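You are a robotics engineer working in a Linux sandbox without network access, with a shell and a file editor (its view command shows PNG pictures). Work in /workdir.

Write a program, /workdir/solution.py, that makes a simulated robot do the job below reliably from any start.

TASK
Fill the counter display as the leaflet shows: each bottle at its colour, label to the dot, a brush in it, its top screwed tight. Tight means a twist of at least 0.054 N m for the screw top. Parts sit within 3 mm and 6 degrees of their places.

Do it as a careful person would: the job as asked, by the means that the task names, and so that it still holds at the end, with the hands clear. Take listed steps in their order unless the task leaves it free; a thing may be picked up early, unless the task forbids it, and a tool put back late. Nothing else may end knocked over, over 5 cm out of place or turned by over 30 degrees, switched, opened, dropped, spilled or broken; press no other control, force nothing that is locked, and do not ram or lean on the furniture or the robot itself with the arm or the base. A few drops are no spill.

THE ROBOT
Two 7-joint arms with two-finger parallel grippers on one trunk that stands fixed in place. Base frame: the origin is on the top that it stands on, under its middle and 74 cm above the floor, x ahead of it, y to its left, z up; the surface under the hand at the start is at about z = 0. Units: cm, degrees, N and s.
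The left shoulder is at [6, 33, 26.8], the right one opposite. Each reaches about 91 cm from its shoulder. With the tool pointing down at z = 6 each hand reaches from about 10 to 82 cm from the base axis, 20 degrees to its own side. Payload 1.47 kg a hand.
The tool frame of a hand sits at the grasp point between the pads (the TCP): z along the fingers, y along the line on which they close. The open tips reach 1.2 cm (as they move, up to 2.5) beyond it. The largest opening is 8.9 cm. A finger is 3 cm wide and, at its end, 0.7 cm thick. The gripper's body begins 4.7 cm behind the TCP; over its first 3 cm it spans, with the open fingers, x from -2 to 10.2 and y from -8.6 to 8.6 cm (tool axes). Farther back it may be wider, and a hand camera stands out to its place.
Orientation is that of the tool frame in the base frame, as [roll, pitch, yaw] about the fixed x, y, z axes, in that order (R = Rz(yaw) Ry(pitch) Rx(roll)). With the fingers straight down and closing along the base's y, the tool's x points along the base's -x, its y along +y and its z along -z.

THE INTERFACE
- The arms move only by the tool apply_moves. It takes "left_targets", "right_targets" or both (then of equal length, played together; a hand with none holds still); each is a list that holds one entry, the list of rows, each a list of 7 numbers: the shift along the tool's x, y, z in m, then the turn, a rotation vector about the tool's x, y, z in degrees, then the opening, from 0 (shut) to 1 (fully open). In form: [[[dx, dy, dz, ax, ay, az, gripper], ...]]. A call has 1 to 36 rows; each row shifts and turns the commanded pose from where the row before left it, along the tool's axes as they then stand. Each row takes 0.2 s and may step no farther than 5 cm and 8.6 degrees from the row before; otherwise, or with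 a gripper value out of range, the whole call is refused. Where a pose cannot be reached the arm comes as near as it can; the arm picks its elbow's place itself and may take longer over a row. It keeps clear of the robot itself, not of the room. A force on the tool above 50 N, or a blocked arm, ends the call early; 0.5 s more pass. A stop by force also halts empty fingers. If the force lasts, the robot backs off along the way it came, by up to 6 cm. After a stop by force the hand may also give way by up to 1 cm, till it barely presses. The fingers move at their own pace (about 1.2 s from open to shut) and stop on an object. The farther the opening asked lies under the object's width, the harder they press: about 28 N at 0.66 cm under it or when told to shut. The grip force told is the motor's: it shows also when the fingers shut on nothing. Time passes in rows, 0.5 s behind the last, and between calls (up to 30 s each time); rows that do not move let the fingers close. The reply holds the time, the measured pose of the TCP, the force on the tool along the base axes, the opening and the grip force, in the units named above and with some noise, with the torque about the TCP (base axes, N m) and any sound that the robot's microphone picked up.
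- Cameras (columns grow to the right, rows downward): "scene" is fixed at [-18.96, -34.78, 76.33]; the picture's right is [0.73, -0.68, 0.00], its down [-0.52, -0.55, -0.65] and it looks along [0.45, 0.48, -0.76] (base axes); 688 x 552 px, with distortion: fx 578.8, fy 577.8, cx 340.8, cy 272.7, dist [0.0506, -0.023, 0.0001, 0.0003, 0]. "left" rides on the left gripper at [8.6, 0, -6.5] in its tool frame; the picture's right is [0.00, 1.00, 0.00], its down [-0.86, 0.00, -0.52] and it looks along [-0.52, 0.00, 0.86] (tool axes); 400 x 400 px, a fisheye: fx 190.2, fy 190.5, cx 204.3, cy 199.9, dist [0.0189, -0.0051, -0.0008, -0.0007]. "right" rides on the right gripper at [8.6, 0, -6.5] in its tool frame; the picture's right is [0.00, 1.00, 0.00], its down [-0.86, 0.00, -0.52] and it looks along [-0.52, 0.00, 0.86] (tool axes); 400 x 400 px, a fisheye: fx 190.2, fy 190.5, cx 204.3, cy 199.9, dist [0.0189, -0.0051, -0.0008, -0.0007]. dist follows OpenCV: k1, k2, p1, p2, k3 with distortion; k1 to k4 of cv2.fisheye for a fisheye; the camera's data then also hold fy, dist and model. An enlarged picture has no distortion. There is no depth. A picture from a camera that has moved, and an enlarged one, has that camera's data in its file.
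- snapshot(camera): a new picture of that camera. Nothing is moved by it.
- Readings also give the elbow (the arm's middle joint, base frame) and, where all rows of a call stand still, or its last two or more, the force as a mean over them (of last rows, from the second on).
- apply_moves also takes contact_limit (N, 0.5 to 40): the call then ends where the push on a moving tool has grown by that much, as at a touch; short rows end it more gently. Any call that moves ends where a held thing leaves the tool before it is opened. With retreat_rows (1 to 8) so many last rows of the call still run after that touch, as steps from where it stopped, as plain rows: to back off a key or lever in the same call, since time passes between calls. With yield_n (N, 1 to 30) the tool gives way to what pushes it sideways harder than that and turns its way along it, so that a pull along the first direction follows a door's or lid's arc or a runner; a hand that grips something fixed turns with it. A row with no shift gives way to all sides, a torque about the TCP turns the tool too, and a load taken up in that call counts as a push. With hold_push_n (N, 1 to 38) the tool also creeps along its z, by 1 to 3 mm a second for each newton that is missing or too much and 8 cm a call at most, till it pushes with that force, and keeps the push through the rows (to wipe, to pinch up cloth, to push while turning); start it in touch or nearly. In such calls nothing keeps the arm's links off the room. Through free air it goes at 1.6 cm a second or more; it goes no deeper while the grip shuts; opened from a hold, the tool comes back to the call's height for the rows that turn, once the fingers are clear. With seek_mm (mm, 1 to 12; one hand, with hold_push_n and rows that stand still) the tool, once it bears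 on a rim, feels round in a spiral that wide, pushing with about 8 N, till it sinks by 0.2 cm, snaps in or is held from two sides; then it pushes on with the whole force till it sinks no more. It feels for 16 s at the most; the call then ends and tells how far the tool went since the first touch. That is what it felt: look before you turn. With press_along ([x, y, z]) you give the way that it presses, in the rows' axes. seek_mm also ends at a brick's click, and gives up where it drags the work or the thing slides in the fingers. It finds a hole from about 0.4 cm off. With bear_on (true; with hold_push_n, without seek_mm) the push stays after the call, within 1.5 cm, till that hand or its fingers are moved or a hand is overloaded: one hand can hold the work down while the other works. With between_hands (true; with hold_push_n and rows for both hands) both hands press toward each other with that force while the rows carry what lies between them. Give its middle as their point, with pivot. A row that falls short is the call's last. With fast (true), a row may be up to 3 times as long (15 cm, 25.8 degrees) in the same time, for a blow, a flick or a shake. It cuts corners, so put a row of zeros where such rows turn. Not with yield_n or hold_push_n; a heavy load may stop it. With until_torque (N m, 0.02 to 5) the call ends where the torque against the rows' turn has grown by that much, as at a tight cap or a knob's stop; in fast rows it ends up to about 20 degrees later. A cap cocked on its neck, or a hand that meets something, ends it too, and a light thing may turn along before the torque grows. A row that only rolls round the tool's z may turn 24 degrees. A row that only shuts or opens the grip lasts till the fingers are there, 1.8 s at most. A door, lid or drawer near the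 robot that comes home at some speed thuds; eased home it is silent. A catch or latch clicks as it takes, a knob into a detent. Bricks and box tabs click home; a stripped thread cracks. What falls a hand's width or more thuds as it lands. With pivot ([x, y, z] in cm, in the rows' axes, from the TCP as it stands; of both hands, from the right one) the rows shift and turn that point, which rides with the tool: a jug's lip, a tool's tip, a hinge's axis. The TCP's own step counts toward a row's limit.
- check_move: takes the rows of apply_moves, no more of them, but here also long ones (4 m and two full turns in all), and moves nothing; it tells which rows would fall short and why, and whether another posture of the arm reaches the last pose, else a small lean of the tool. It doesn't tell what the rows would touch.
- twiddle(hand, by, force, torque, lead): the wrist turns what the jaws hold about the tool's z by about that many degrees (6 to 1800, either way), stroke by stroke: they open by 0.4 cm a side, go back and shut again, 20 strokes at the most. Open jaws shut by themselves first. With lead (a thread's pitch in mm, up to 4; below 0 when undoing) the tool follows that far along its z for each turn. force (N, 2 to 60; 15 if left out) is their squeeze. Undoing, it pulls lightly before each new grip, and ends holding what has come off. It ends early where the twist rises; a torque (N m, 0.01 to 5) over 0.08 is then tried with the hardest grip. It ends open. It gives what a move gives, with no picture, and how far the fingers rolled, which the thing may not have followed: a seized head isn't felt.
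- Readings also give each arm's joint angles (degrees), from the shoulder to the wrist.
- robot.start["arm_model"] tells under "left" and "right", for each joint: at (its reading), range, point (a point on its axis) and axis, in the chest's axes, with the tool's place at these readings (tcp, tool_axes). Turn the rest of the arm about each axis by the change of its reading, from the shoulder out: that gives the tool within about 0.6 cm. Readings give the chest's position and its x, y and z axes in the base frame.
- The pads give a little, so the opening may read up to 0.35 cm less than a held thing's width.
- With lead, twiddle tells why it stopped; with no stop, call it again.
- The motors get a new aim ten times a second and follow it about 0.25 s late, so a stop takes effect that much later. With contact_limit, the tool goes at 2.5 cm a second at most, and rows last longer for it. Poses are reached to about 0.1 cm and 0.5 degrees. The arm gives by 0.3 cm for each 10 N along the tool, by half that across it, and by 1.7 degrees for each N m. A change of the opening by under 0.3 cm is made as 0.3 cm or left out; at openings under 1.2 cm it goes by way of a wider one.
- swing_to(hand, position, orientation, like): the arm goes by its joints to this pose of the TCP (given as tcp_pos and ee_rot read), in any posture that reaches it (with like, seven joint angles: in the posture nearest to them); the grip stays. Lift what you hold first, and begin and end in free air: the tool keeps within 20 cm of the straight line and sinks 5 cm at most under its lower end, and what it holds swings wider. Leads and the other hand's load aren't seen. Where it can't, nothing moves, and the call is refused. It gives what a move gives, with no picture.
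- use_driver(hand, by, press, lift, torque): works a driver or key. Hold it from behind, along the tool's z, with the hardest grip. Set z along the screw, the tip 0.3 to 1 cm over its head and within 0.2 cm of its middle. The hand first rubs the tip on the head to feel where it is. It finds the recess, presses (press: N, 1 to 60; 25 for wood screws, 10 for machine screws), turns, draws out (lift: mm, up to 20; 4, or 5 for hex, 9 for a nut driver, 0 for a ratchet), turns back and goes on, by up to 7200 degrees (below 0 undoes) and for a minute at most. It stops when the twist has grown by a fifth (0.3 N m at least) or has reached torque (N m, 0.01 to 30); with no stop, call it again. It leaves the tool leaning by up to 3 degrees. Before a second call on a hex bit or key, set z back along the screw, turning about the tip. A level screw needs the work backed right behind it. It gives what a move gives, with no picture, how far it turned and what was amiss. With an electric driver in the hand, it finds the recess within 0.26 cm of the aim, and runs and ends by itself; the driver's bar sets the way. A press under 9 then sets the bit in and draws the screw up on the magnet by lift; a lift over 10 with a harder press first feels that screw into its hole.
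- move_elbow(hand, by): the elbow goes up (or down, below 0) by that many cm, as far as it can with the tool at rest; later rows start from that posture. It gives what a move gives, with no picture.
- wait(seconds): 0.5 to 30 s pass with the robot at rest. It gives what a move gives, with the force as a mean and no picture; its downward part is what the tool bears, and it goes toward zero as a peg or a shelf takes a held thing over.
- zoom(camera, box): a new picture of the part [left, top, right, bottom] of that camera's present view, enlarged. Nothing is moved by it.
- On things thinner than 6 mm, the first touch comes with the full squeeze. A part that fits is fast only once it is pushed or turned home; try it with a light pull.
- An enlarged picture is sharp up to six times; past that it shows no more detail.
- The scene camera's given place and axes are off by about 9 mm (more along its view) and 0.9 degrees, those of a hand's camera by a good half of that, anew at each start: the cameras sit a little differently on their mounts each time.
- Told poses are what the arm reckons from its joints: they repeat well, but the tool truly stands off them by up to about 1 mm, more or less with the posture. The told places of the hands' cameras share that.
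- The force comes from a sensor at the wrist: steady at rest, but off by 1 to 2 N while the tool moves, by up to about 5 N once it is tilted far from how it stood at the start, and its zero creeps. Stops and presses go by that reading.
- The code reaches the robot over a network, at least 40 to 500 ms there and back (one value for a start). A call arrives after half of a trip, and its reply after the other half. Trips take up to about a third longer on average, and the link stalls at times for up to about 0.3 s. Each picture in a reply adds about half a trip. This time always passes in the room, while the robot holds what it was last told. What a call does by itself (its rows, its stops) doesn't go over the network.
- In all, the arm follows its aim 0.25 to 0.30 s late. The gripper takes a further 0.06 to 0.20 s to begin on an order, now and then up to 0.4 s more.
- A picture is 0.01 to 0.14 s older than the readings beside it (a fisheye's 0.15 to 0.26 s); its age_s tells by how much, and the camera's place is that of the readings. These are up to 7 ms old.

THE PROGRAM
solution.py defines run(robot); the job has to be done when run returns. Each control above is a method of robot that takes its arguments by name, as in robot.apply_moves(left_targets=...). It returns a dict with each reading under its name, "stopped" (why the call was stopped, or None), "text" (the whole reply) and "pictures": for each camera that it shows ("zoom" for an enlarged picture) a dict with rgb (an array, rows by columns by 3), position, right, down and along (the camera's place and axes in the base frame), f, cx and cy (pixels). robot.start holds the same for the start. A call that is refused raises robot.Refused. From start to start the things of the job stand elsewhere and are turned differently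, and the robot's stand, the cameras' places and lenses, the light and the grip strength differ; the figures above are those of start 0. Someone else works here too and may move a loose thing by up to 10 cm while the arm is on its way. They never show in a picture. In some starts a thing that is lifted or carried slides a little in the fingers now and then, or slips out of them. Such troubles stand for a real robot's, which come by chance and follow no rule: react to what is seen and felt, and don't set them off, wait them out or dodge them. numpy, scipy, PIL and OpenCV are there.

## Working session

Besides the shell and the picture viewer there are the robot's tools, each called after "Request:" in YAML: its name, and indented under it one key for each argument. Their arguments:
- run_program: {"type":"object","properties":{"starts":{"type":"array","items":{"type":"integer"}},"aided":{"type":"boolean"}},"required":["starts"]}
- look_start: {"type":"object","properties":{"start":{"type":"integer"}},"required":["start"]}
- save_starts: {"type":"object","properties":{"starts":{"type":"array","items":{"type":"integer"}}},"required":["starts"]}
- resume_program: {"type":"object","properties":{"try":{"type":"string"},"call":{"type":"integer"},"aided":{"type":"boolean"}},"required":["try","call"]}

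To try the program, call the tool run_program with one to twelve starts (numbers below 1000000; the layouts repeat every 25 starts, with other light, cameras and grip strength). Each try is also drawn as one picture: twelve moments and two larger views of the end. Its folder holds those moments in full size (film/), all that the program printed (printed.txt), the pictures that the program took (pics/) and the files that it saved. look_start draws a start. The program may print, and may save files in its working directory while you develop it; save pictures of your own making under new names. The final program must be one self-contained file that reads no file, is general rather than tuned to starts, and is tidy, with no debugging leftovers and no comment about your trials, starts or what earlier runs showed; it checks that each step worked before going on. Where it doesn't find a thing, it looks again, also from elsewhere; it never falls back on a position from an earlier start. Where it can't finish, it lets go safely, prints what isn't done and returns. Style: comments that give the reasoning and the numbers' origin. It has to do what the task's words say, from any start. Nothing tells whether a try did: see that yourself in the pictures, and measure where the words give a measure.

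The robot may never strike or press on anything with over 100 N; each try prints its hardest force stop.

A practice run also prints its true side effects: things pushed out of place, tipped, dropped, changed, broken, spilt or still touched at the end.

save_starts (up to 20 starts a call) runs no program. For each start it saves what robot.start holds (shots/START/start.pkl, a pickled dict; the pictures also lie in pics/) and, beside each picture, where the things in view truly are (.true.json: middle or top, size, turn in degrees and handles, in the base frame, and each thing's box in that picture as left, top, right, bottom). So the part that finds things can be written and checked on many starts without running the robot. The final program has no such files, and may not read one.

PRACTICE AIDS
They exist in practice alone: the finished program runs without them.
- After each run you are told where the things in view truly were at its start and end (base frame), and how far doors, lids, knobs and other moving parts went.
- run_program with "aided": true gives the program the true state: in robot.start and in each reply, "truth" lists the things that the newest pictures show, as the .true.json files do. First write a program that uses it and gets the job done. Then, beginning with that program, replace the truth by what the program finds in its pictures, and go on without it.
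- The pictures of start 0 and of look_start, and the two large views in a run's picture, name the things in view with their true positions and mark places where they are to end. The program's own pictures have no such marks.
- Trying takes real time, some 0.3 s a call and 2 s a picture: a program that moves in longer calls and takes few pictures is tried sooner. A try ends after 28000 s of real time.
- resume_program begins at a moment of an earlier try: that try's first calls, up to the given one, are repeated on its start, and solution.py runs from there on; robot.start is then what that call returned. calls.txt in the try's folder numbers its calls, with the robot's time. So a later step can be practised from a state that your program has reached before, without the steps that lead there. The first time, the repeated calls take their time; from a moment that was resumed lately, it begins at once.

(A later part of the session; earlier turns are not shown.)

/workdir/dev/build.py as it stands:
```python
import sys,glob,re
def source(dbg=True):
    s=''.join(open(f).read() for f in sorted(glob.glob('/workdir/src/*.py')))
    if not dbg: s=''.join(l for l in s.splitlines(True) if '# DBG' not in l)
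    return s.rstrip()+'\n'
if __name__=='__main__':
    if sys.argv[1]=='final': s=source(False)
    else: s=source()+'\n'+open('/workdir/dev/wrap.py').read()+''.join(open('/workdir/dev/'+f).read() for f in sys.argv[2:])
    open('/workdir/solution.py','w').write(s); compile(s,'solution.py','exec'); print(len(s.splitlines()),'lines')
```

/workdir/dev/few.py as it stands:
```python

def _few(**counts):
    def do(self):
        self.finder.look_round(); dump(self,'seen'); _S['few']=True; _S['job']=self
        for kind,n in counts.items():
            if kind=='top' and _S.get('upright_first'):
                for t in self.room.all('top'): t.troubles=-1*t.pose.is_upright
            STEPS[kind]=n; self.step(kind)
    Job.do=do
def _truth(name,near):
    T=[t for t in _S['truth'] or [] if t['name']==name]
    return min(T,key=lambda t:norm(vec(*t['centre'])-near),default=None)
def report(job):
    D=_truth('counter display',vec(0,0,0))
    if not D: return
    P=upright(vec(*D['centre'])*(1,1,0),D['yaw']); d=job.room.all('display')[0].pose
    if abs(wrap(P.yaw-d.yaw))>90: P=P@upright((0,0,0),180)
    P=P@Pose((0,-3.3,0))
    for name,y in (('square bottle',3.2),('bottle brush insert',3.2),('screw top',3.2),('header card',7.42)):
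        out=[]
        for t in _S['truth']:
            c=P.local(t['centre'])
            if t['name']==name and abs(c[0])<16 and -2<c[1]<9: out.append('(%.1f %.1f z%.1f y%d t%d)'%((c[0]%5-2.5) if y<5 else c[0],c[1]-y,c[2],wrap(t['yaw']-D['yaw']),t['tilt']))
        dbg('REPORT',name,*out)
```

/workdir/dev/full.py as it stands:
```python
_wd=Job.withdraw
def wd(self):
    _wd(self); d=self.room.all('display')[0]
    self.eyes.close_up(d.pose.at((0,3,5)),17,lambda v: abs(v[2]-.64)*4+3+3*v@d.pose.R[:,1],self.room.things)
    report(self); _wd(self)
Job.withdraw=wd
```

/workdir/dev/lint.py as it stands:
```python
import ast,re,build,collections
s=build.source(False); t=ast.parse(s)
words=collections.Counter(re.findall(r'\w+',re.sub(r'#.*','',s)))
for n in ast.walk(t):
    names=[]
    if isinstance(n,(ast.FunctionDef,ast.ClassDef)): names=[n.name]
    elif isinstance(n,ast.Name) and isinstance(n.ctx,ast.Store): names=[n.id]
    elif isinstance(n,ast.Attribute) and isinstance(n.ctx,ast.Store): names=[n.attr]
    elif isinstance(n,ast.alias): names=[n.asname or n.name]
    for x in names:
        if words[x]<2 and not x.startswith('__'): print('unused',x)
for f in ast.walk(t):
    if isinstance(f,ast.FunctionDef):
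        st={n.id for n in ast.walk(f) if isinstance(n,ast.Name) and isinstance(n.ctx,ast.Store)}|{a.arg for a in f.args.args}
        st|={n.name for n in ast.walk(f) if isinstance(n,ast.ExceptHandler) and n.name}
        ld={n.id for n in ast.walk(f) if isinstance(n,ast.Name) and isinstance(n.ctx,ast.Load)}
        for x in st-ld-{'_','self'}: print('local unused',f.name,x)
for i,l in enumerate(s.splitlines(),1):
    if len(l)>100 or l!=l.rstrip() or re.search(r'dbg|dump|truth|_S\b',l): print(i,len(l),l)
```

```bash
cd /workdir; cat src/85_work.py
```

```text
# ======================================================================================
# Taking and putting
# ======================================================================================

# Where a thing's foot sits in the display, and how high above that it would meet the rim
# which it has to pass: a pocket's, a neck's, a brush's head or the slot's.
SEAT_HEIGHTS = {"bottle": 1.2, "brush": 1.9, "top": 5.5}
RIMS = {"bottle": 1.0, "brush": 4.2, "top": 1.6, "card": DISPLAY_TOP - SLOT[2]}
SLIDE = 1.0     # room for a load that has slid down in the fingers

# The task asks for 0.054 N m, and the torque reads to 0.015. The thread runs freely for
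# nearly two turns; then its twist rises to 0.1 within 25 degrees, where it bottoms out.
SNUG, TIGHT = 0.03, 0.075
FREE_THREAD, LEAD = 690.0, 0.25     # degrees, and cm for each turn


def seat_of(kind, k):
    return SLOT if kind == "card" else vec(*POCKETS[k][:2], SEAT_HEIGHTS[kind])


def tries(spread, pitch, count):
    """Shifts along two axes, the likeliest first for errors of this spread."""
    steps = pitch * np.arange(-8, 9)
    shifts = grid(steps, steps).reshape(-1, 2)
    return shifts[np.argsort(norm(shifts / spread), kind="stable")[:count]]


class Worker:
    def __init__(self, room, mover, eyes):
        self.room, self.mover, self.eyes = room, mover, eyes

    def grasp(self, hand, thing, tool):
        """From over a thing, go down and shut the fingers on it."""
        hand.width, opening = width_in(thing.kind, thing.pose.inverse() @ tool), hand.asked
        hand.move(backed(tool, HOVER - 2), rest=0)
        if hand.move(tool, contact_limit=5) and hand.pose.gap(tool)[0] > 0.3:
            hand.move(backed(tool), rest=0)
            raise Missing(thing, thing.middle)
        # A thing that is held over its edges may turn onto its faces.
        hand.grip(min(WIDTHS[thing.kind], hand.width) - 0.8)
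        dbg("gripped", thing.kind, hand.side, hand.opening, tool.local(hand.pose.p))  # DBG
        if hand.is_empty or hand.opening > hand.width + 0.3:
            hand.grip(opening)
            hand.move(backed(tool), rest=0)
            raise Missing(thing, thing.middle)
        # The pads centre the thing between them, but along them it stays where it was.
        hand.hold = (tool.inverse() @ thing.pose).shifted(-tool.local(hand.pose.p) * (1, 0, 1))
        hand.load, hand.has_missed = thing, False

    def take(self, thing, hand, posture, grasp):
        """Pick a thing up, unless the last look shows it turned otherwise than it seemed."""
        hand.grip(opening_for(thing.kind, thing.pose, grasp))
        self.mover.go(hand, posture, backed(thing.pose @ grasp), thing.middle)
        hand.move(backed(thing.pose @ grasp), rest=0)
        view = self.eyes.view(hand.zoom(*sight_of(thing)), thing)
        try:
            self.eyes.confirm(view, thing)
            if read_marks(view, thing):
                dbg("turned otherwise")  # DBG
                return
            tool = thing.pose @ grasp
            hand.check_reach(backed(tool), tool, lifted(thing.kind, tool))
            self.grasp(hand, thing, tool)
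        except Missing:
            hand.failed_postures.append(posture)
            raise
        hand.move(lifted(thing.kind, tool), step=2.5, rest=0)
        hand.zoom(hand.pose.at(hand.hold.at(CORES[thing.kind].mean(axis=0))), 3.5)  # DBG

    def sweep(self, thing, hand, posture, start, end):
        """Push a thing along the table. Where it comes to rest has to be seen afterward."""
        hand.grip(0.0)
        self.mover.go(hand, posture, start.raised(HOVER), thing.middle)
        hand.move(start.raised(HOVER), rest=0)
        hand.check_reach(start, end)
        if not hand.move(start, step=0.4, contact_limit=4):
            hand.move(end, step=0.4, contact_limit=6)
        near = thing.middle + hand.aim.p - start.p
        hand.move(hand.aim.raised(HOVER), rest=0)
        raise Missing(thing, near)

    @staticmethod
    def let_go(hand, kind):
        hand.load = None
        hand.grip(hand.width + LET_GO[kind])
        hand.aim = hand.pose
        hand.move(backed(hand.aim, 3), step=1.5, rest=0)
        hand.move(backed(hand.aim, HOVER - 3), rest=0)

    def carry(self, hand, posture, place):
        """Bring the load over a place; gives the tool's pose for that place."""
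        tool = place @ hand.hold.inverse()
        self.mover.go(hand, posture, tool.raised(DESCENT[hand.load.kind]), tool.p)
        hand.move(tool.raised(DESCENT[hand.load.kind]), rest=0)
        hand.check_reach(tool, backed(tool))
        hand.zoom(hand.pose.at(hand.hold.at(CORES[hand.load.kind].mean(axis=0))), 3.5)  # DBG
        return tool

    @staticmethod
    def touch_down(hand, tool, rim=0.0, limit=3.0, step=0.18):
        """Go down to just under a pose, slowly from where the load may meet a rim.

        Gives how far over the pose the hand has stopped.
        """
        slow_from = tool.raised(rim + SLIDE)
        if hand.aim.p[2] < slow_from.p[2] + 0.1 or not hand.move(slow_from, step=0.5, rest=0,
                                                                 contact_limit=4):
            hand.move(tool.raised(-0.5), step=step, contact_limit=limit)
        return hand.pose.p[2] - tool.p[2]

    def set_down(self, hand, posture, place):
        thing = hand.load
        height = self.touch_down(hand, self.carry(hand, posture, place))
        dbg("set down", thing.kind, height, hand.reading("wrist_force"))  # DBG
        if height > SLIDE + 0.5:
            hand.move(hand.aim.raised(DESCENT[thing.kind] - height), rest=0)
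            hand.failed_postures.append(posture)
            raise Trouble(f"something is in the way of the {thing.kind}")
        thing.pose = place
        self.let_go(hand, thing.kind)

    def insert(self, hand, posture, place, k):
        """Put the load into the display, which is measured again from right over the place."""
        thing, display = hand.load, self.room.all("display")[0]
        seat = display.pose.inverse() @ place
        self.carry(hand, posture, place)
        self.eyes.measure_display(hand, seat.p)
        place = display.pose @ seat
        over = (place @ hand.hold.inverse()).raised(DESCENT[thing.kind])
        hand.move(over, rest=0)
        try:
            {"bottle": self.sink_in, "brush": self.dip_in, "top": self.cap,
             "card": self.slot_in}[thing.kind](hand, place)
        except Trouble:
            hand.has_missed = True
            hand.move(hand.aim.raised(over.p[2] - hand.aim.p[2]), rest=0)
            raise
        thing.pose, thing.base, thing.home, thing.troubles = place, display, k, 0
        self.let_go(hand, thing.kind)

    def tighten(self, top, hand, posture, place, grasp):
        """Take hold from above of a top that sits on its bottle, and screw it on."""
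        display = self.room.all("display")[0]
        seat = display.pose.inverse() @ place
        hand.grip(TOP_WIDTH + LET_GO["top"])
        self.mover.go(hand, posture, backed(place @ grasp), place.p)
        self.eyes.measure_display(hand, seat.p)
        top.pose = display.pose @ seat
        hand.check_reach(backed(top.pose @ grasp), top.pose @ grasp)
        self.grasp(hand, top, top.pose @ grasp)
        hand.load = None    # the bottle bears it
        wrist = Wrist(hand, self.mover.obstacles(hand, skip=[top]), grasp)
        try:
            has_stopped = wrist.screw()
        finally:
            top.turned += wrist.turned
            wrist.go_back(wrist.angle)  # the way up is known to be free from there
            self.let_go(hand, "top")
        # A twist before the thread's end may come from the hand meeting something. It
        # counts only if a new hold on a top that is well on its way meets it at once.
        top.is_tight = has_stopped and (top.turned > FREE_THREAD
                                        or (top.turned > 360 and wrist.turned < 25))
        if not top.is_tight:
            hand.failed_postures.append(posture)
            raise Trouble("a top doesn't get tight")

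    @staticmethod
    def ease_in(hand, deep_enough):
        """Get a load off the rim on which it rests; tells if the tool has sunk to a height.

        A push alone may do that, and a spiral after it would only drag the display.
        """
        for _ in range(4):
            before = hand.pose.p[2]
            hand.press(8)
            dbg("  pressed", hand.pose.p[2] - deep_enough, hand.reading("wrist_force"))  # DBG
            if before - hand.pose.p[2] < 0.15 or hand.reading("wrist_force")[2] > 5.5:
                break
        if hand.pose.p[2] > deep_enough:
            hand.press(5, seek_mm=5)
            dbg("  sought", hand.pose.p[2] - deep_enough, hand.reading("wrist_force"))  # DBG
        height = hand.pose.p[2]
        hand.press(3)
        return height <= deep_enough

    def sink_in(self, hand, place):
        """A bottle that lands on its pocket's rim has to sink by the pocket's depth."""
        tool = place @ hand.hold.inverse()
        height = self.touch_down(hand, tool, RIMS["bottle"])
        dbg("feel bottle", height)  # DBG
        if height > 0.6 and not self.ease_in(hand, hand.pose.p[2] - 0.55):
            raise Trouble("the bottle doesn't go into its pocket")

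    def dip_in(self, hand, place):
        """A brush is too slender to feel round with: where it lands, try a little beside it."""
        tool = place @ hand.hold.inverse()
        # The pads fix the brush's place across them; along them it is known less well.
        along_pads = np.cross(tool.R[:, 1], UP)
        for along, across in tries((1.0, 0.55), 0.25, 19):
            aim = tool.shifted(along * along_pads + across * tool.R[:, 1])
            hand.move(aim.raised(RIMS["brush"] + SLIDE), rest=0)
            height = self.touch_down(hand, aim, RIMS["brush"], step=0.35)
            dbg("feel brush", along, across, height)  # DBG
            if height < 1.2:
                return
            hand.move(aim.raised(RIMS["brush"] + SLIDE), rest=0)
        raise Trouble("the brush doesn't go into the bottle")

    def cap(self, hand, place):
        """Get a top over the brush's head and onto the neck.

        The thread takes hold at once, so that lifting the top then would pull the bottle out.
        To be sure of each height, a touch on the head first tells how far the top has slid.
        """
        tool = place @ hand.hold.inverse()
        beside = tool.shifted(0.8 * tool.R[:, 1])
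        hand.move(beside.raised(HOVER - 1), rest=0)
        slid = self.touch_down(hand, beside.raised(RIMS["top"]))
        if slid < -0.4:
            raise Trouble("the top meets no brush's head")
        tool = tool.raised(slid)
        hand.move(hand.aim.raised(0.5), tool.raised(RIMS["top"] + 0.5))
        self.touch_down(hand, tool, RIMS["top"])
        dbg("feel top", slid, hand.pose.p[2] - tool.p[2])  # DBG
        # Once it is past the head, that guides it onto the neck.
        if not self.ease_in(hand, tool.p[2] + 0.9):
            raise Trouble("the top doesn't go over the brush's head")

    def slot_in(self, hand, place):
        """The slot is only 0.1 cm wider and longer than the card, so one corner goes in first.

        With that corner drawn against the slot's end, the other one just clears the rim.
        """
        rim, half = place.raised(RIMS["card"]), vec(CARD_LENGTH / 2, 0, 0)

        def tool(end, lean, inset, across, depth, yaw=0.0):
            """One corner leads by a lean, so far from its end of the slot and under the rim."""
            corner = Pose(end * half + (-end * inset, across, -depth),
                          rot("z", yaw) @ rot("y", end * lean))
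            return rim @ corner @ Pose(-end * half) @ hand.hold.inverse()

        def corner(end):
            return rim.local((hand.pose @ hand.hold).at(end * half))

        # Touching the display beside the slot tells how the card now sits in the fingers.
        end = np.sign(hand.hold.R[0, 0])
        hand.move(tool(-end, 6, 0, 0.7, -8), rest=0)
        heights = {}
        for each in (-end, end):
            hand.move(tool(each, 6, 0, 0.7, -SLIDE - 0.8), rest=0)
            hand.move(tool(each, 6, 0, 0.7, 1.3), step=0.1, contact_limit=1.5)
            heights[each] = corner(each)[2]
            hand.move(hand.aim.raised(1.0), rest=0)
        droop = np.degrees((heights[1] - heights[-1]) / CARD_LENGTH)
        dbg("card heights", heights, droop)  # DBG
        hand.hold = hand.hold @ Pose((0, 0, -(heights[1] + heights[-1]) / 2), rot("y", droop))

        # The joints stick and slip by as much as the slot's play, so each dab goes where the
        # slot is likeliest after the places that the earlier ones have really met.
        places = np.arange(-0.6, 0.6, 0.01)
        odds = np.exp(-np.abs(places) / 0.15)
        for _ in range(40):
            across = places[ndimage.gaussian_filter1d(odds, 3).argmax()]
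            hand.move(tool(end, 6, 1.5, across, -0.35), rest=0)
            hand.move(tool(end, 6, 1.5, across, 0.5), step=0.08, contact_limit=1.5)
            dbg("corner", across, corner(end))  # DBG
            if corner(end)[2] < -0.3:
                across = corner(end)[1]
                break
            odds[np.abs(places - corner(end)[1]) < 0.04] *= 0.2
            odds[np.abs(places - across) < 0.04] *= 0.8
            hand.move(tool(end, 6, 1.5, across, -0.35), rest=0)
        else:
            raise Trouble("the card's corner doesn't find the slot")
        if not hand.move(tool(end, 6, -1.2, across, 0.5), step=0.08, contact_limit=2):
            raise Trouble("the card's corner doesn't find the slot's end")
        wall = CARD_LENGTH / 2 - end * corner(end)[0]
        dbg("wall", wall, corner(end), hand.reading("wrist_force"))  # DBG
        for press, yaw in ((0.12, 0), (0.2, 0), (0.15, 0.4), (0.15, -0.4), (0.3, 0)):
            hand.move(tool(end, 3.5, wall - press, across, 0.5, yaw), angle=1.0)
            dbg("  pressed", hand.reading("wrist_force"), hand.reading("ft_torque"))  # DBG
            hand.move(tool(end, 0, wall - press, across, 0.5, yaw), angle=0.25, contact_limit=3.5)
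            dbg("level", press, yaw, corner(end), corner(-end), hand.reading("wrist_force"), hand.reading("ft_torque"))  # DBG
            if corner(-end)[2] > -0.3:
                continue
            # A card that hugs a wall of the slot may catch on it halfway down.
            for aside in (0.0, 0.06, -0.06, 0.12, -0.12):
                hand.move(tool(end, 0, wall + 0.04, across + aside, 0.6, yaw))
                floor = tool(end, 0, wall + 0.04, across + aside, RIMS["card"], yaw)
                height = self.touch_down(hand, floor, 0, 5, 0.12)
                dbg("card down", aside, height, hand.reading("wrist_force"), hand.reading("ft_torque"))  # DBG
                if height < 0.2:
                    return
                if height > 0.6:    # the other corner rests on the rim after all
                    break
        raise Trouble("the card doesn't go down into the slot")


class Wrist:
    """Turns a hand about a top that it holds from above."""

    def __init__(self, hand, obstacles, grasp):
        self.hand, self.obstacles = hand, obstacles
        self.down = -UP @ grasp.R   # the top's axis in the tool frame
        self.height = hand.aim.p[2]
        self.angle = 0.0    # where the hand stands, from where it took hold
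        self.turned = 0.0   # how far it has turned the top

    def twist(self):
        return float(self.hand.reading("ft_torque")[2])

    def stroke(self, by, rise=0.0):
        return [self.hand.aim.raised(rise) @ Pose(R=turn(angle * self.down))
                for angle in np.linspace(0, by, 2 + int(abs(by) // 120))[0 if rise else 1:]]

    def room(self, way, known=0.0):
        room = max(self.obstacles.free_roll(self.hand.posture, way), known)
        while room > 0 and not self.hand.reaches(*self.stroke(way * room)):
            room -= 15 * (1 + room // 90)
        return max(room, 0)

    def roll(self, by, rise=0.0, angle=None, **how):
        """Only rows that roll about the tool's own axis may be longer than usual."""
        start = self.hand.pose
        try:
            angle = angle or (23.5 if self.down[2] > 0.999 else 8.0)
            return self.hand.move(*self.stroke(by, rise), angle=angle, **how)
        finally:
            self.angle += by + wrap(rotvec(start.R.T @ self.hand.pose.R) @ self.down - by)

    def go_back(self, by):
        """Open and roll back. Each stroke's push takes the hand a little lower than the top."""
        self.hand.grip(TOP_WIDTH + LET_GO["top"])
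        self.roll(-by, self.height - LEAD * self.turned / 360 - self.hand.aim.p[2], rest=4)

    def screw(self):
        """Turn the top stroke by stroke, at last by small steps. Tells if the twist got TIGHT."""
        self.roll(0, rest=4)
        slack, begin, end = self.twist(), 0.0, self.room(1)
        twists = None   # those read after each small step, once a stroke has met resistance
        for _ in range(80):
            if self.turned > FREE_THREAD + 300 or len(twists or []) > 11:
                break
            if end - self.angle < 10:
                end, room = self.angle, self.room(-1, self.angle - begin)
                if room < 25:
                    break
                self.go_back(room)
                slack, begin = self.twist(), self.angle
                dbg("  back", room, slack, self.hand.reading("wrist_force"), self.hand.pose.p[2] - self.height)  # DBG
                self.hand.grip(TOP_WIDTH - 0.8)
            before = self.angle
            try:
                if twists is None:
                    # A light push follows the thread. The arm runs on for a quarter of a
                    # second after a stop, so it turns slowly.
                    if self.roll(min(end - self.angle, 165), angle=5.0, rest=0, until_torque=0.05,
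                                 hold_push_n=3, press_along=self.down.tolist()):
                        twists = [0.0]
                    continue
                self.roll(4.0, rest=3)
            finally:
                self.turned += self.angle - before
            twists.append(self.twist() - slack)
            if np.mean(twists[-2:]) > TIGHT:
                dbg("screw tight", self.turned, np.array(twists))  # DBG
                # The twist has turned the bottle to the end of its play in the pocket.
                self.roll(-4.0)
                return True
            if len(twists) > 5 and max(twists[-3:]) < SNUG:
                dbg("screw false alarm", self.turned, np.array(twists))  # DBG
                twists = None
        dbg("screw fails", self.turned, np.array(twists or []))  # DBG
        return False
```

```bash
cd /workdir; cat src/90_job.py; wc -l src/*
```

```text
# ======================================================================================
# Finding the things, at first and again
# ======================================================================================

# The leaflet's steps in their order, and how many things each of them takes.
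STEPS = {"bottle": 6, "brush": 6, "top": 6, "card": 1}


class Finder:
    def __init__(self, room, mover, eyes):
        self.room, self.mover, self.eyes = room, mover, eyes

    def lacks(self, *kinds):
        return any(len(self.room.all(kind)) < STEPS[kind] for kind in kinds)

    def look_round(self):
        """Find the display, learn the cameras on it, and map the table on both sides."""
        room, eyes = self.room, self.eyes
        for hand in room.hands:
            hand.move(hand.aim.raised(max(33 - hand.aim.p[2], 0)), rest=0)
            eyes.add(hand.snapshot())
        display = eyes.find_display()
        for hand in sorted(room.hands, key=self.mover.cost_of):
            display = eyes.learn_camera(hand, display)
            side = np.sign(hand.arm.shoulder[1])
            for x, y in ((46, 8), (46, 32), (42, 54), (22, 38)):
                eyes.overview(x, display.p[1] + side * y, hands=[hand])
            eyes.overview(12, side * 14, hands=[hand])
        room.things = [Thing("display", display)]
        table = TableMap(eyes.survey)
        self.find_blocks(table)
        room.furniture.carve(eyes.survey, room.things)
        self.find_small_things(table)
        room.furniture.carve(eyes.survey, room.things)

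    def find_blocks(self, table, kinds=("rack", "rest"), near=None):
        """Find the rack with its brushes and the rest with its card, or note that they moved."""
        for kind in kinds:
            known = self.room.all(kind)
            others = [thing for thing in self.room.things
                      if thing not in known and thing.base not in known]
            pose = table.find_block(kind, others, near, 15)
            if pose is not None and known:
                if abs(wrap(pose.yaw - known[0].pose.yaw)) > 90:
                    pose = pose @ upright((0, 0, 0), 180)
                self.room.shift(known[0], pose)
            elif pose is not None:
                block = Thing(kind, pose)
                rider, seats = ("brush", RACK_HOLES) if kind == "rack" else ("card", [UP * 0.6])
                self.room.things += [block] + [Thing(rider, pose @ Pose(p), block) for p in seats]

    def find_at(self, spot, reach=2.0):
        """Look closely at a spot. Tells if a thing was there that wasn't known."""
        thing = self.eyes.examine(spot, reach)
        if thing is None or not self.lacks(thing.kind) or any(
                norm(thing.middle - other.middle) < 1.5 for other in self.room.things):
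            return False
        dbg("found", thing.kind, thing.middle, thing.pose.R[2, 2], truth_of(thing.kind, thing.middle))  # DBG
        self.room.things.append(thing)
        return True

    def find_small_things(self, table, near=None, most_misses=8):
        spots = table.spots(self.room.things)
        dbg("spots", np.array([score for score, _ in spots[:18]]))  # DBG
        for _, spot in spots:
            if not self.lacks("bottle", "brush", "top") or most_misses == 0:
                break
            is_near = near is None or norm((spot - near)[:2]) < 16
            if is_near and all(norm((thing.middle - spot)[:2]) > 2.2 for thing in self.room.things):
                most_misses -= not self.find_at(spot)

    def find_on_blocks(self, near=None):
        """What has dropped may lie on the display or the rack, where the map doesn't show it."""
        spots = [block.middle + x * block.pose.R[:, 0]
                 for kind, xs in (("display", (-12, -4, 4, 12)), ("rack", (-2, 2)))
                 for block in self.room.all(kind) for x in xs]
        for spot in spots:
            if self.lacks("bottle", "brush", "top") and (near is None or norm(spot - near) < 25):
                self.find_at(spot, 6.0)

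    def map_again(self, near=None):
        """A new map, about a place or of the whole table."""
        self.eyes.survey = []
        if near is None:
            middle = self.room.all("display")[0].middle[1]
            places = [(x, middle + y) for y in range(-42, 43, 21) for x in (14, 30, 46)]
        else:
            x, y = np.clip(near[0], 14, 36), near[1]
            places = [(x - 6, y - 14), (x + 10, y - 10), (x, y), (x + 10, y + 10), (x - 6, y + 14)]
        for x, y in places:
            self.eyes.overview(x, y)
        self.room.furniture.carve(self.eyes.survey, self.room.things)
        return TableMap(self.eyes.survey)

    def search_table(self):
        table = self.map_again()
        self.find_blocks(table, [kind for kind in ("rack", "rest") if not self.room.all(kind)])
        self.find_small_things(table, most_misses=4)
        self.find_on_blocks()
        self.find_small_things(table, most_misses=12)

    def find_again(self, thing, near):
        """A thing may have been moved by 10 cm, or have dropped from the hand."""
        if thing.kind == "display":
            self.room.shift(thing, self.eyes.find_display(thing.pose))
            return
        if thing.base is not None and thing.home is None:
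            block, before = thing.base, thing.base.pose
            thing.has_stayed = self.eyes.is_in_seat(thing)
            if thing.has_stayed:
                return
            self.find_blocks(self.map_again(block.middle), [block.kind], block.pose.p)
            if before.gap(block.pose)[0] > 0.5 or thing.kind == "card":
                return
        self.room.things.remove(thing)
        if not self.find_at(near, 4.0):
            self.find_small_things(self.map_again(near), near, most_misses=3)
            self.find_on_blocks(near)
        again = self.room.things[-1]
        if again.kind == thing.kind and norm(again.middle - thing.middle) < 0.5:
            again.has_stayed, again.troubles = True, thing.troubles


# ======================================================================================
# The job
# ======================================================================================

class Job:
    def __init__(self, robot):
        self.link = Link(robot)
        self.room = Room([Hand(self.link, side) for side in ("left", "right")])
        self.mover = Mover(self.room)
        self.eyes = Eyes(self.room, self.mover)
        self.finder = Finder(self.room, self.mover, self.eyes)
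        self.worker = Worker(self.room, self.mover, self.eyes)

    def done(self, kind):
        return [thing for thing in self.room.all(kind)
                if thing.home is not None and (kind != "top" or thing.is_tight)]

    def pocket_for(self, thing):
        """A bottle goes by its colour; brushes and tops go into the next open bottle."""
        others = self.room.all(thing.kind)
        free = sorted(set(range(len(POCKETS))) - {other.home for other in others})
        if thing.kind != "bottle":
            if _S.get("few"): free = [k for k in free if k in {b.home for b in self.room.all("bottle")}]  # DBG
            return free[0]
        loose = [bottle for bottle in others if bottle.home is None]
        dots = vec(*[np.median(self.eyes.dot_colours[k], axis=0) for k in free])
        _, best = linear_sum_assignment(norm(vec(*[b.colour for b in loose])[:, None] - dots))
        return free[best[loose.index(thing)]]

    def bring(self, thing):
        """One move of a thing: into the display if that can be done, else to a free place."""
        k = self.pocket_for(thing)
        hand = next((hand for hand in self.room.hands if hand.load is thing), None)
        if hand is None:
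            self.eyes.study(thing)
            planner = Planner(self.room, self.mover, thing, seat_of(thing.kind, k))
            plan = planner.best_take()
            # A push is for what has no grasp even at a second look, or has failed five times.
            is_stuck = thing.troubles > 0 if plan is None else thing.troubles % 6 == 5
            sweep = is_stuck and thing.base is None and planner.best_sweep()
            if sweep:
                dbg("SWEEP", thing.kind, thing.middle, sweep[0].side, sweep[2].p, sweep[3].p)  # DBG
                return self.worker.sweep(thing, *sweep)
            if plan is None:    # more pictures may show more room, or the thing as it really is
                self.finder.map_again(thing.middle)
                raise Missing(thing, thing.middle)
            hand, posture, grasp = plan
            dbg("TAKE", thing.kind, k, thing.middle, hand.side, "lean", np.degrees(np.arccos(-grasp.R[2, 2] * 0.9999999)), posture.round())  # DBG
            self.worker.take(thing, hand, posture, grasp)
            if hand.load is None:
                return None
        planner = Planner(self.room, self.mover, thing, seat_of(thing.kind, k))
        plans = list(itertools.product(LIMITS, planner.goals()))
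        # What didn't get home may sit askew in the fingers; it is better taken anew.
        for limit, goal in sorted(plans, key=lambda plan: hand.has_missed and plan[1] == "home"):
            plan = planner.best_put(hand, hand.hold.inverse(), goal, limit + 0.4)
            if plan: dbg("PUT", goal, limit, plan[1].p, plan[0].round())  # DBG
            if plan and goal == "home":
                return self.worker.insert(hand, *plan, k)
            if plan:
                return self.worker.set_down(hand, *plan)
        self.put_back(hand)
        raise Trouble(f"there is no way on for the {thing.kind}")

    def put_back(self, hand):
        """Set a load down where it was taken from."""
        planner, place = Planner(self.room, self.mover, hand.load, None), hand.load.pose
        _, posture = planner.reach_to_put(hand, hand.hold.inverse(), place, "back")
        if posture is None:
            raise Trouble(f"there is no way back for the {hand.load.kind}")
        self.worker.set_down(hand, posture, place)

    def tighten(self, top):
        plan = Planner(self.room, self.mover, top, seat_of("top", top.home)).best_screwing()
        if plan is None:
            raise Trouble("no hand can turn a top")
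        dbg("TIGHTEN", plan[0].side, plan[1].round(), np.degrees(np.arcsin(plan[3].R[0, 2])))  # DBG
        self.worker.tighten(top, *plan)

    def next_thing(self, kind):
        """What a hand holds; else the nearest thing, leaving those that gave trouble for last."""
        here = (self.mover.working or self.room.hands[0]).pose.p
        held = [hand.load for hand in self.room.hands if hand.load is not None]
        waiting = held or [thing for thing in self.room.all(kind) if thing not in self.done(kind)]
        return min(waiting, default=None, key=lambda thing: (
            thing.troubles, thing.home is None, norm(thing.middle - here)))

    def step(self, kind):
        """One of the leaflet's steps. After any trouble it looks again and plans anew."""
        missing, searches, troubles = None, 0, 0
        for _ in range(70):
            thing, count = self.next_thing(kind), len(self.done(kind))
            if count == STEPS[kind]:
                return
            if troubles > 12 or (thing is None and searches > 2):
                break
            try:
                if missing is not None:
                    missing, lost = None, missing
                    self.finder.find_again(lost.thing, lost.near)
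                elif thing is None or (self.finder.lacks(kind) and searches == 0):
                    searches += 1
                    self.finder.search_table()
                elif thing.home is not None:
                    self.tighten(thing)
                else:
                    self.bring(thing)
            except SETBACKS as trouble:
                if not isinstance(trouble, Trouble): dbg("GLITCH", _tb.format_exc())  # DBG
                dbg("TROUBLE", trouble); dump(self, "trouble")  # DBG
                missing = trouble if isinstance(trouble, Missing) else None
                troubles += 1
                if thing is not None:
                    thing.troubles += 1
            if len(self.done(kind)) > count:
                dbg("DONE", kind, count + 1, truth_of(kind, thing.middle))  # DBG
                searches = troubles = 0
                for hand in self.room.hands:
                    hand.failed_postures = []
        raise Trouble(f"a {kind} can't be found or brought to its place")

    def do(self):
        for tries_left in (2, 1, 0):
            try:
                self.finder.look_round()
                break
            except SETBACKS:
                dbg("TROUBLE", _sys.exc_info()[1])  # DBG
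                self.eyes.forget()
                if not tries_left:
                    raise
        dump(self, "seen")  # DBG
        for kind in STEPS:
            self.step(kind)

    def withdraw(self):
        """Set down what is still held, and take both arms up and away from the table."""
        for hand in self.room.hands:
            with contextlib.suppress(*SETBACKS):
                if hand.load is not None:
                    self.put_back(hand)
        for hand in sorted(self.room.hands, key=self.mover.cost_of):
            with contextlib.suppress(*SETBACKS):
                self.mover.park(hand, vec(60, 0, 0))


def run(robot):
    job = Job(robot)
    try:
        job.do()
        print("The display is filled.")
    except SETBACKS as trouble:
        left = [f"{count - len(job.done(kind))} x {kind}" for kind, count in STEPS.items()
                if len(job.done(kind)) < count]
        print(f"Not done: {', '.join(left)}, as {trouble}.")
    job.withdraw()
    42 src/00_head.py
   150 src/10_geometry.py
    71 src/15_things.py
   130 src/20_picture.py
   109 src/25_fitting.py
   158 src/30_arm.py
   145 src/40_hand.py
   478 src/50_room.py
    75 src/60_display.py
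    61 src/65_map.py
   206 src/66_close.py
   257 src/70_eyes.py
   319 src/80_plan.py
   374 src/85_work.py
   279 src/90_job.py
  2854 total
```

```bash
cd /workdir; cp -r src src_bak9; cat src/40_hand.py; cd dev; python3 build.py dev few.py full.py; python3 lint.py
```

```text
# ======================================================================================
# Moving a hand and looking with it
# ======================================================================================

class Link:
    """The robot's controls, with its newest readings."""

    def __init__(self, robot):
        self.robot, self.readings = robot, robot.start

    def call(self, control, **arguments):
        try:
            reply = getattr(self.robot, control)(**arguments)
        except self.robot.Refused as refusal:
            raise Refusal(str(refusal)) from refusal
        if "left_tcp_pos" in reply:
            self.readings = reply
        return reply


class Hand:
    def __init__(self, link, side):
        self.link, self.side = link, side
        self.arm = Kinematics(link.readings, side)
        self.mount = Mount()
        self.lens = link.readings["pictures"][side]
        self.aim = self.pose    # the commanded pose, from which rows count
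        self.asked = min(self.opening, FULL_OPENING)
        self.load = None        # the thing that it holds
        self.hold = None        # that thing's pose in the tool frame
        self.width = 0.0        # and its width between the pads
        self.has_missed = False     # the load didn't go in with this hold
        self.failed_postures = []

    def reading(self, name):
        return np.array(self.link.readings[f"{self.side}_{name}"], float)

    @property
    def pose(self):
        turned = Rotation.from_euler("xyz", self.reading("ee_rot"), degrees=True)
        return Pose(self.reading("tcp_pos"), turned.as_matrix())

    @property
    def posture(self):
        return self.reading("joint angles")

    @property
    def opening(self):
        return float(self.reading("gripper_width"))

    @property
    def is_empty(self):
        """The fingers are told to shut 0.8 cm under the width; the pads give by half that."""
        return self.opening < self.asked + min(0.35, 0.4 * self.width)

    def check_load(self):
        if self.load is not None and self.is_empty:
            thing, self.load = self.load, None
            raise Missing(thing, self.pose.p)

    def rows(self, path):
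        return [[*(a.local(b.p) / 100).tolist(), *rotvec(a.R.T @ b.R).tolist(),
                 self.asked / FULL_OPENING] for a, b in zip(path, path[1:])]

    def move(self, *poses, step=4.0, angle=8.0, rest=1, **limits):
        """Go straight through the poses and rest some rows. Tells if a limit stopped it."""
        path = along_path([self.aim, *poses], step, angle) + [poses[-1]] * rest
        for first in range(0, len(path) - 1, 36):
            part = path[first:first + 37]
            targets = {f"{self.side}_targets": [self.rows(part)]}
            stopped = self.link.call("apply_moves", **targets, **limits)["stopped"]
            self.aim = part[-1]
            if stopped:
                # After a stop the commanded pose lies on the path, as far as the tool got.
                here = self.pose
                self.aim = min(along_path(part, 0.02, 0.25),
                               key=lambda p: norm(vec(*p.gap(here)) * (1, 0.1)))
            distance, turned = self.aim.gap(self.pose)
            # The commanded pose isn't told and drifts from the sum of the rows, while the
            # measured one sticks some 0.03 cm off it: halfway between them is the best guess.
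            astray = distance > 0.6 or turned > 3.0
            self.aim = self.aim.toward(self.pose, 1.0 if astray else 0.5)
            self.check_load()
            if stopped:
                return stopped
            if astray:
                self.failed_postures.append(self.posture)
                raise Trouble(f"the {self.side} hand fell short by {distance:.1f} cm")
        return None

    def reaches(self, *poses):
        """Ask the robot whether it would get through these poses: it keeps clear of itself."""
        rows = self.rows(along_path([self.aim, *poses], 2.0, 20.0))
        reply = self.link.call("check_move", **{f"{self.side}_targets": [rows]})
        return "fall short" not in reply["text"]

    def check_reach(self, *poses):
        if not self.reaches(*poses):
            self.failed_postures.append(self.posture)
            raise Refusal(f"the {self.side} arm would fall short from this posture")

    def press(self, force, **seek):
        """Push straight down for a moment; with seek_mm, feel round till the load sinks."""
        targets = {f"{self.side}_targets": [self.rows([self.aim] * 9)]}
        self.link.call("apply_moves", **targets, hold_push_n=force, **seek,
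                       press_along=(-UP @ self.aim.R).tolist())
        self.aim = self.pose

    def grip(self, opening):
        self.asked = float(np.clip(opening, 0.0, FULL_OPENING))
        targets = {f"{self.side}_targets": [self.rows([self.aim, self.aim])]}
        self.link.call("apply_moves", **targets)

    def swing(self, posture, pose=None):
        """Go by the joints to a posture; its pose may be given more exactly."""
        pose = pose or self.arm.pose(posture)
        angles = Rotation.from_matrix(pose.R).as_euler("xyz", degrees=True)
        reply = self.link.call("swing_to", hand=self.side, position=pose.p.tolist(),
                               orientation=angles.tolist(), like=posture.tolist())
        distance, turned = pose.gap(self.pose)
        astray = reply["stopped"] or distance > 1.0 or turned > 4.0
        self.aim = self.pose if astray else pose
        self.check_load()
        if astray:
            raise Trouble(f"the {self.side} arm's swing ended early: {reply['stopped']}")

    def snapshot(self):
        data = self.link.call("snapshot", camera=self.side)["pictures"][self.side]
        return Picture(data, self.pose, self.mount)

    def zoom(self, point, radius):
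        """An enlarged picture of a ball about a point, or None if that is out of view."""
        direction = Pose(self.pose.at(self.mount.place), self.pose.R @ CAMERA_AXES).local(point)
        whole = Picture(self.lens, self.pose, self.mount)
        middle, size = whole.pixels(direction), min(whole.rgb.shape[:2])
        if not whole.inside(middle, 20):
            return None
        # Enlarging more than six times shows no more detail.
        half = np.clip(whole.focal[0] * np.arctan(radius / norm(direction)), size / 12, size / 3)
        middle = np.clip(middle, half, size - half)
        box = [int(round(v)) for v in (*(middle - half), *(middle + half))]
        data = self.link.call("zoom", camera=self.side, box=box)["pictures"]["zoom"]
        return Picture(data, self.pose, self.mount)


2942 lines
unused run
```

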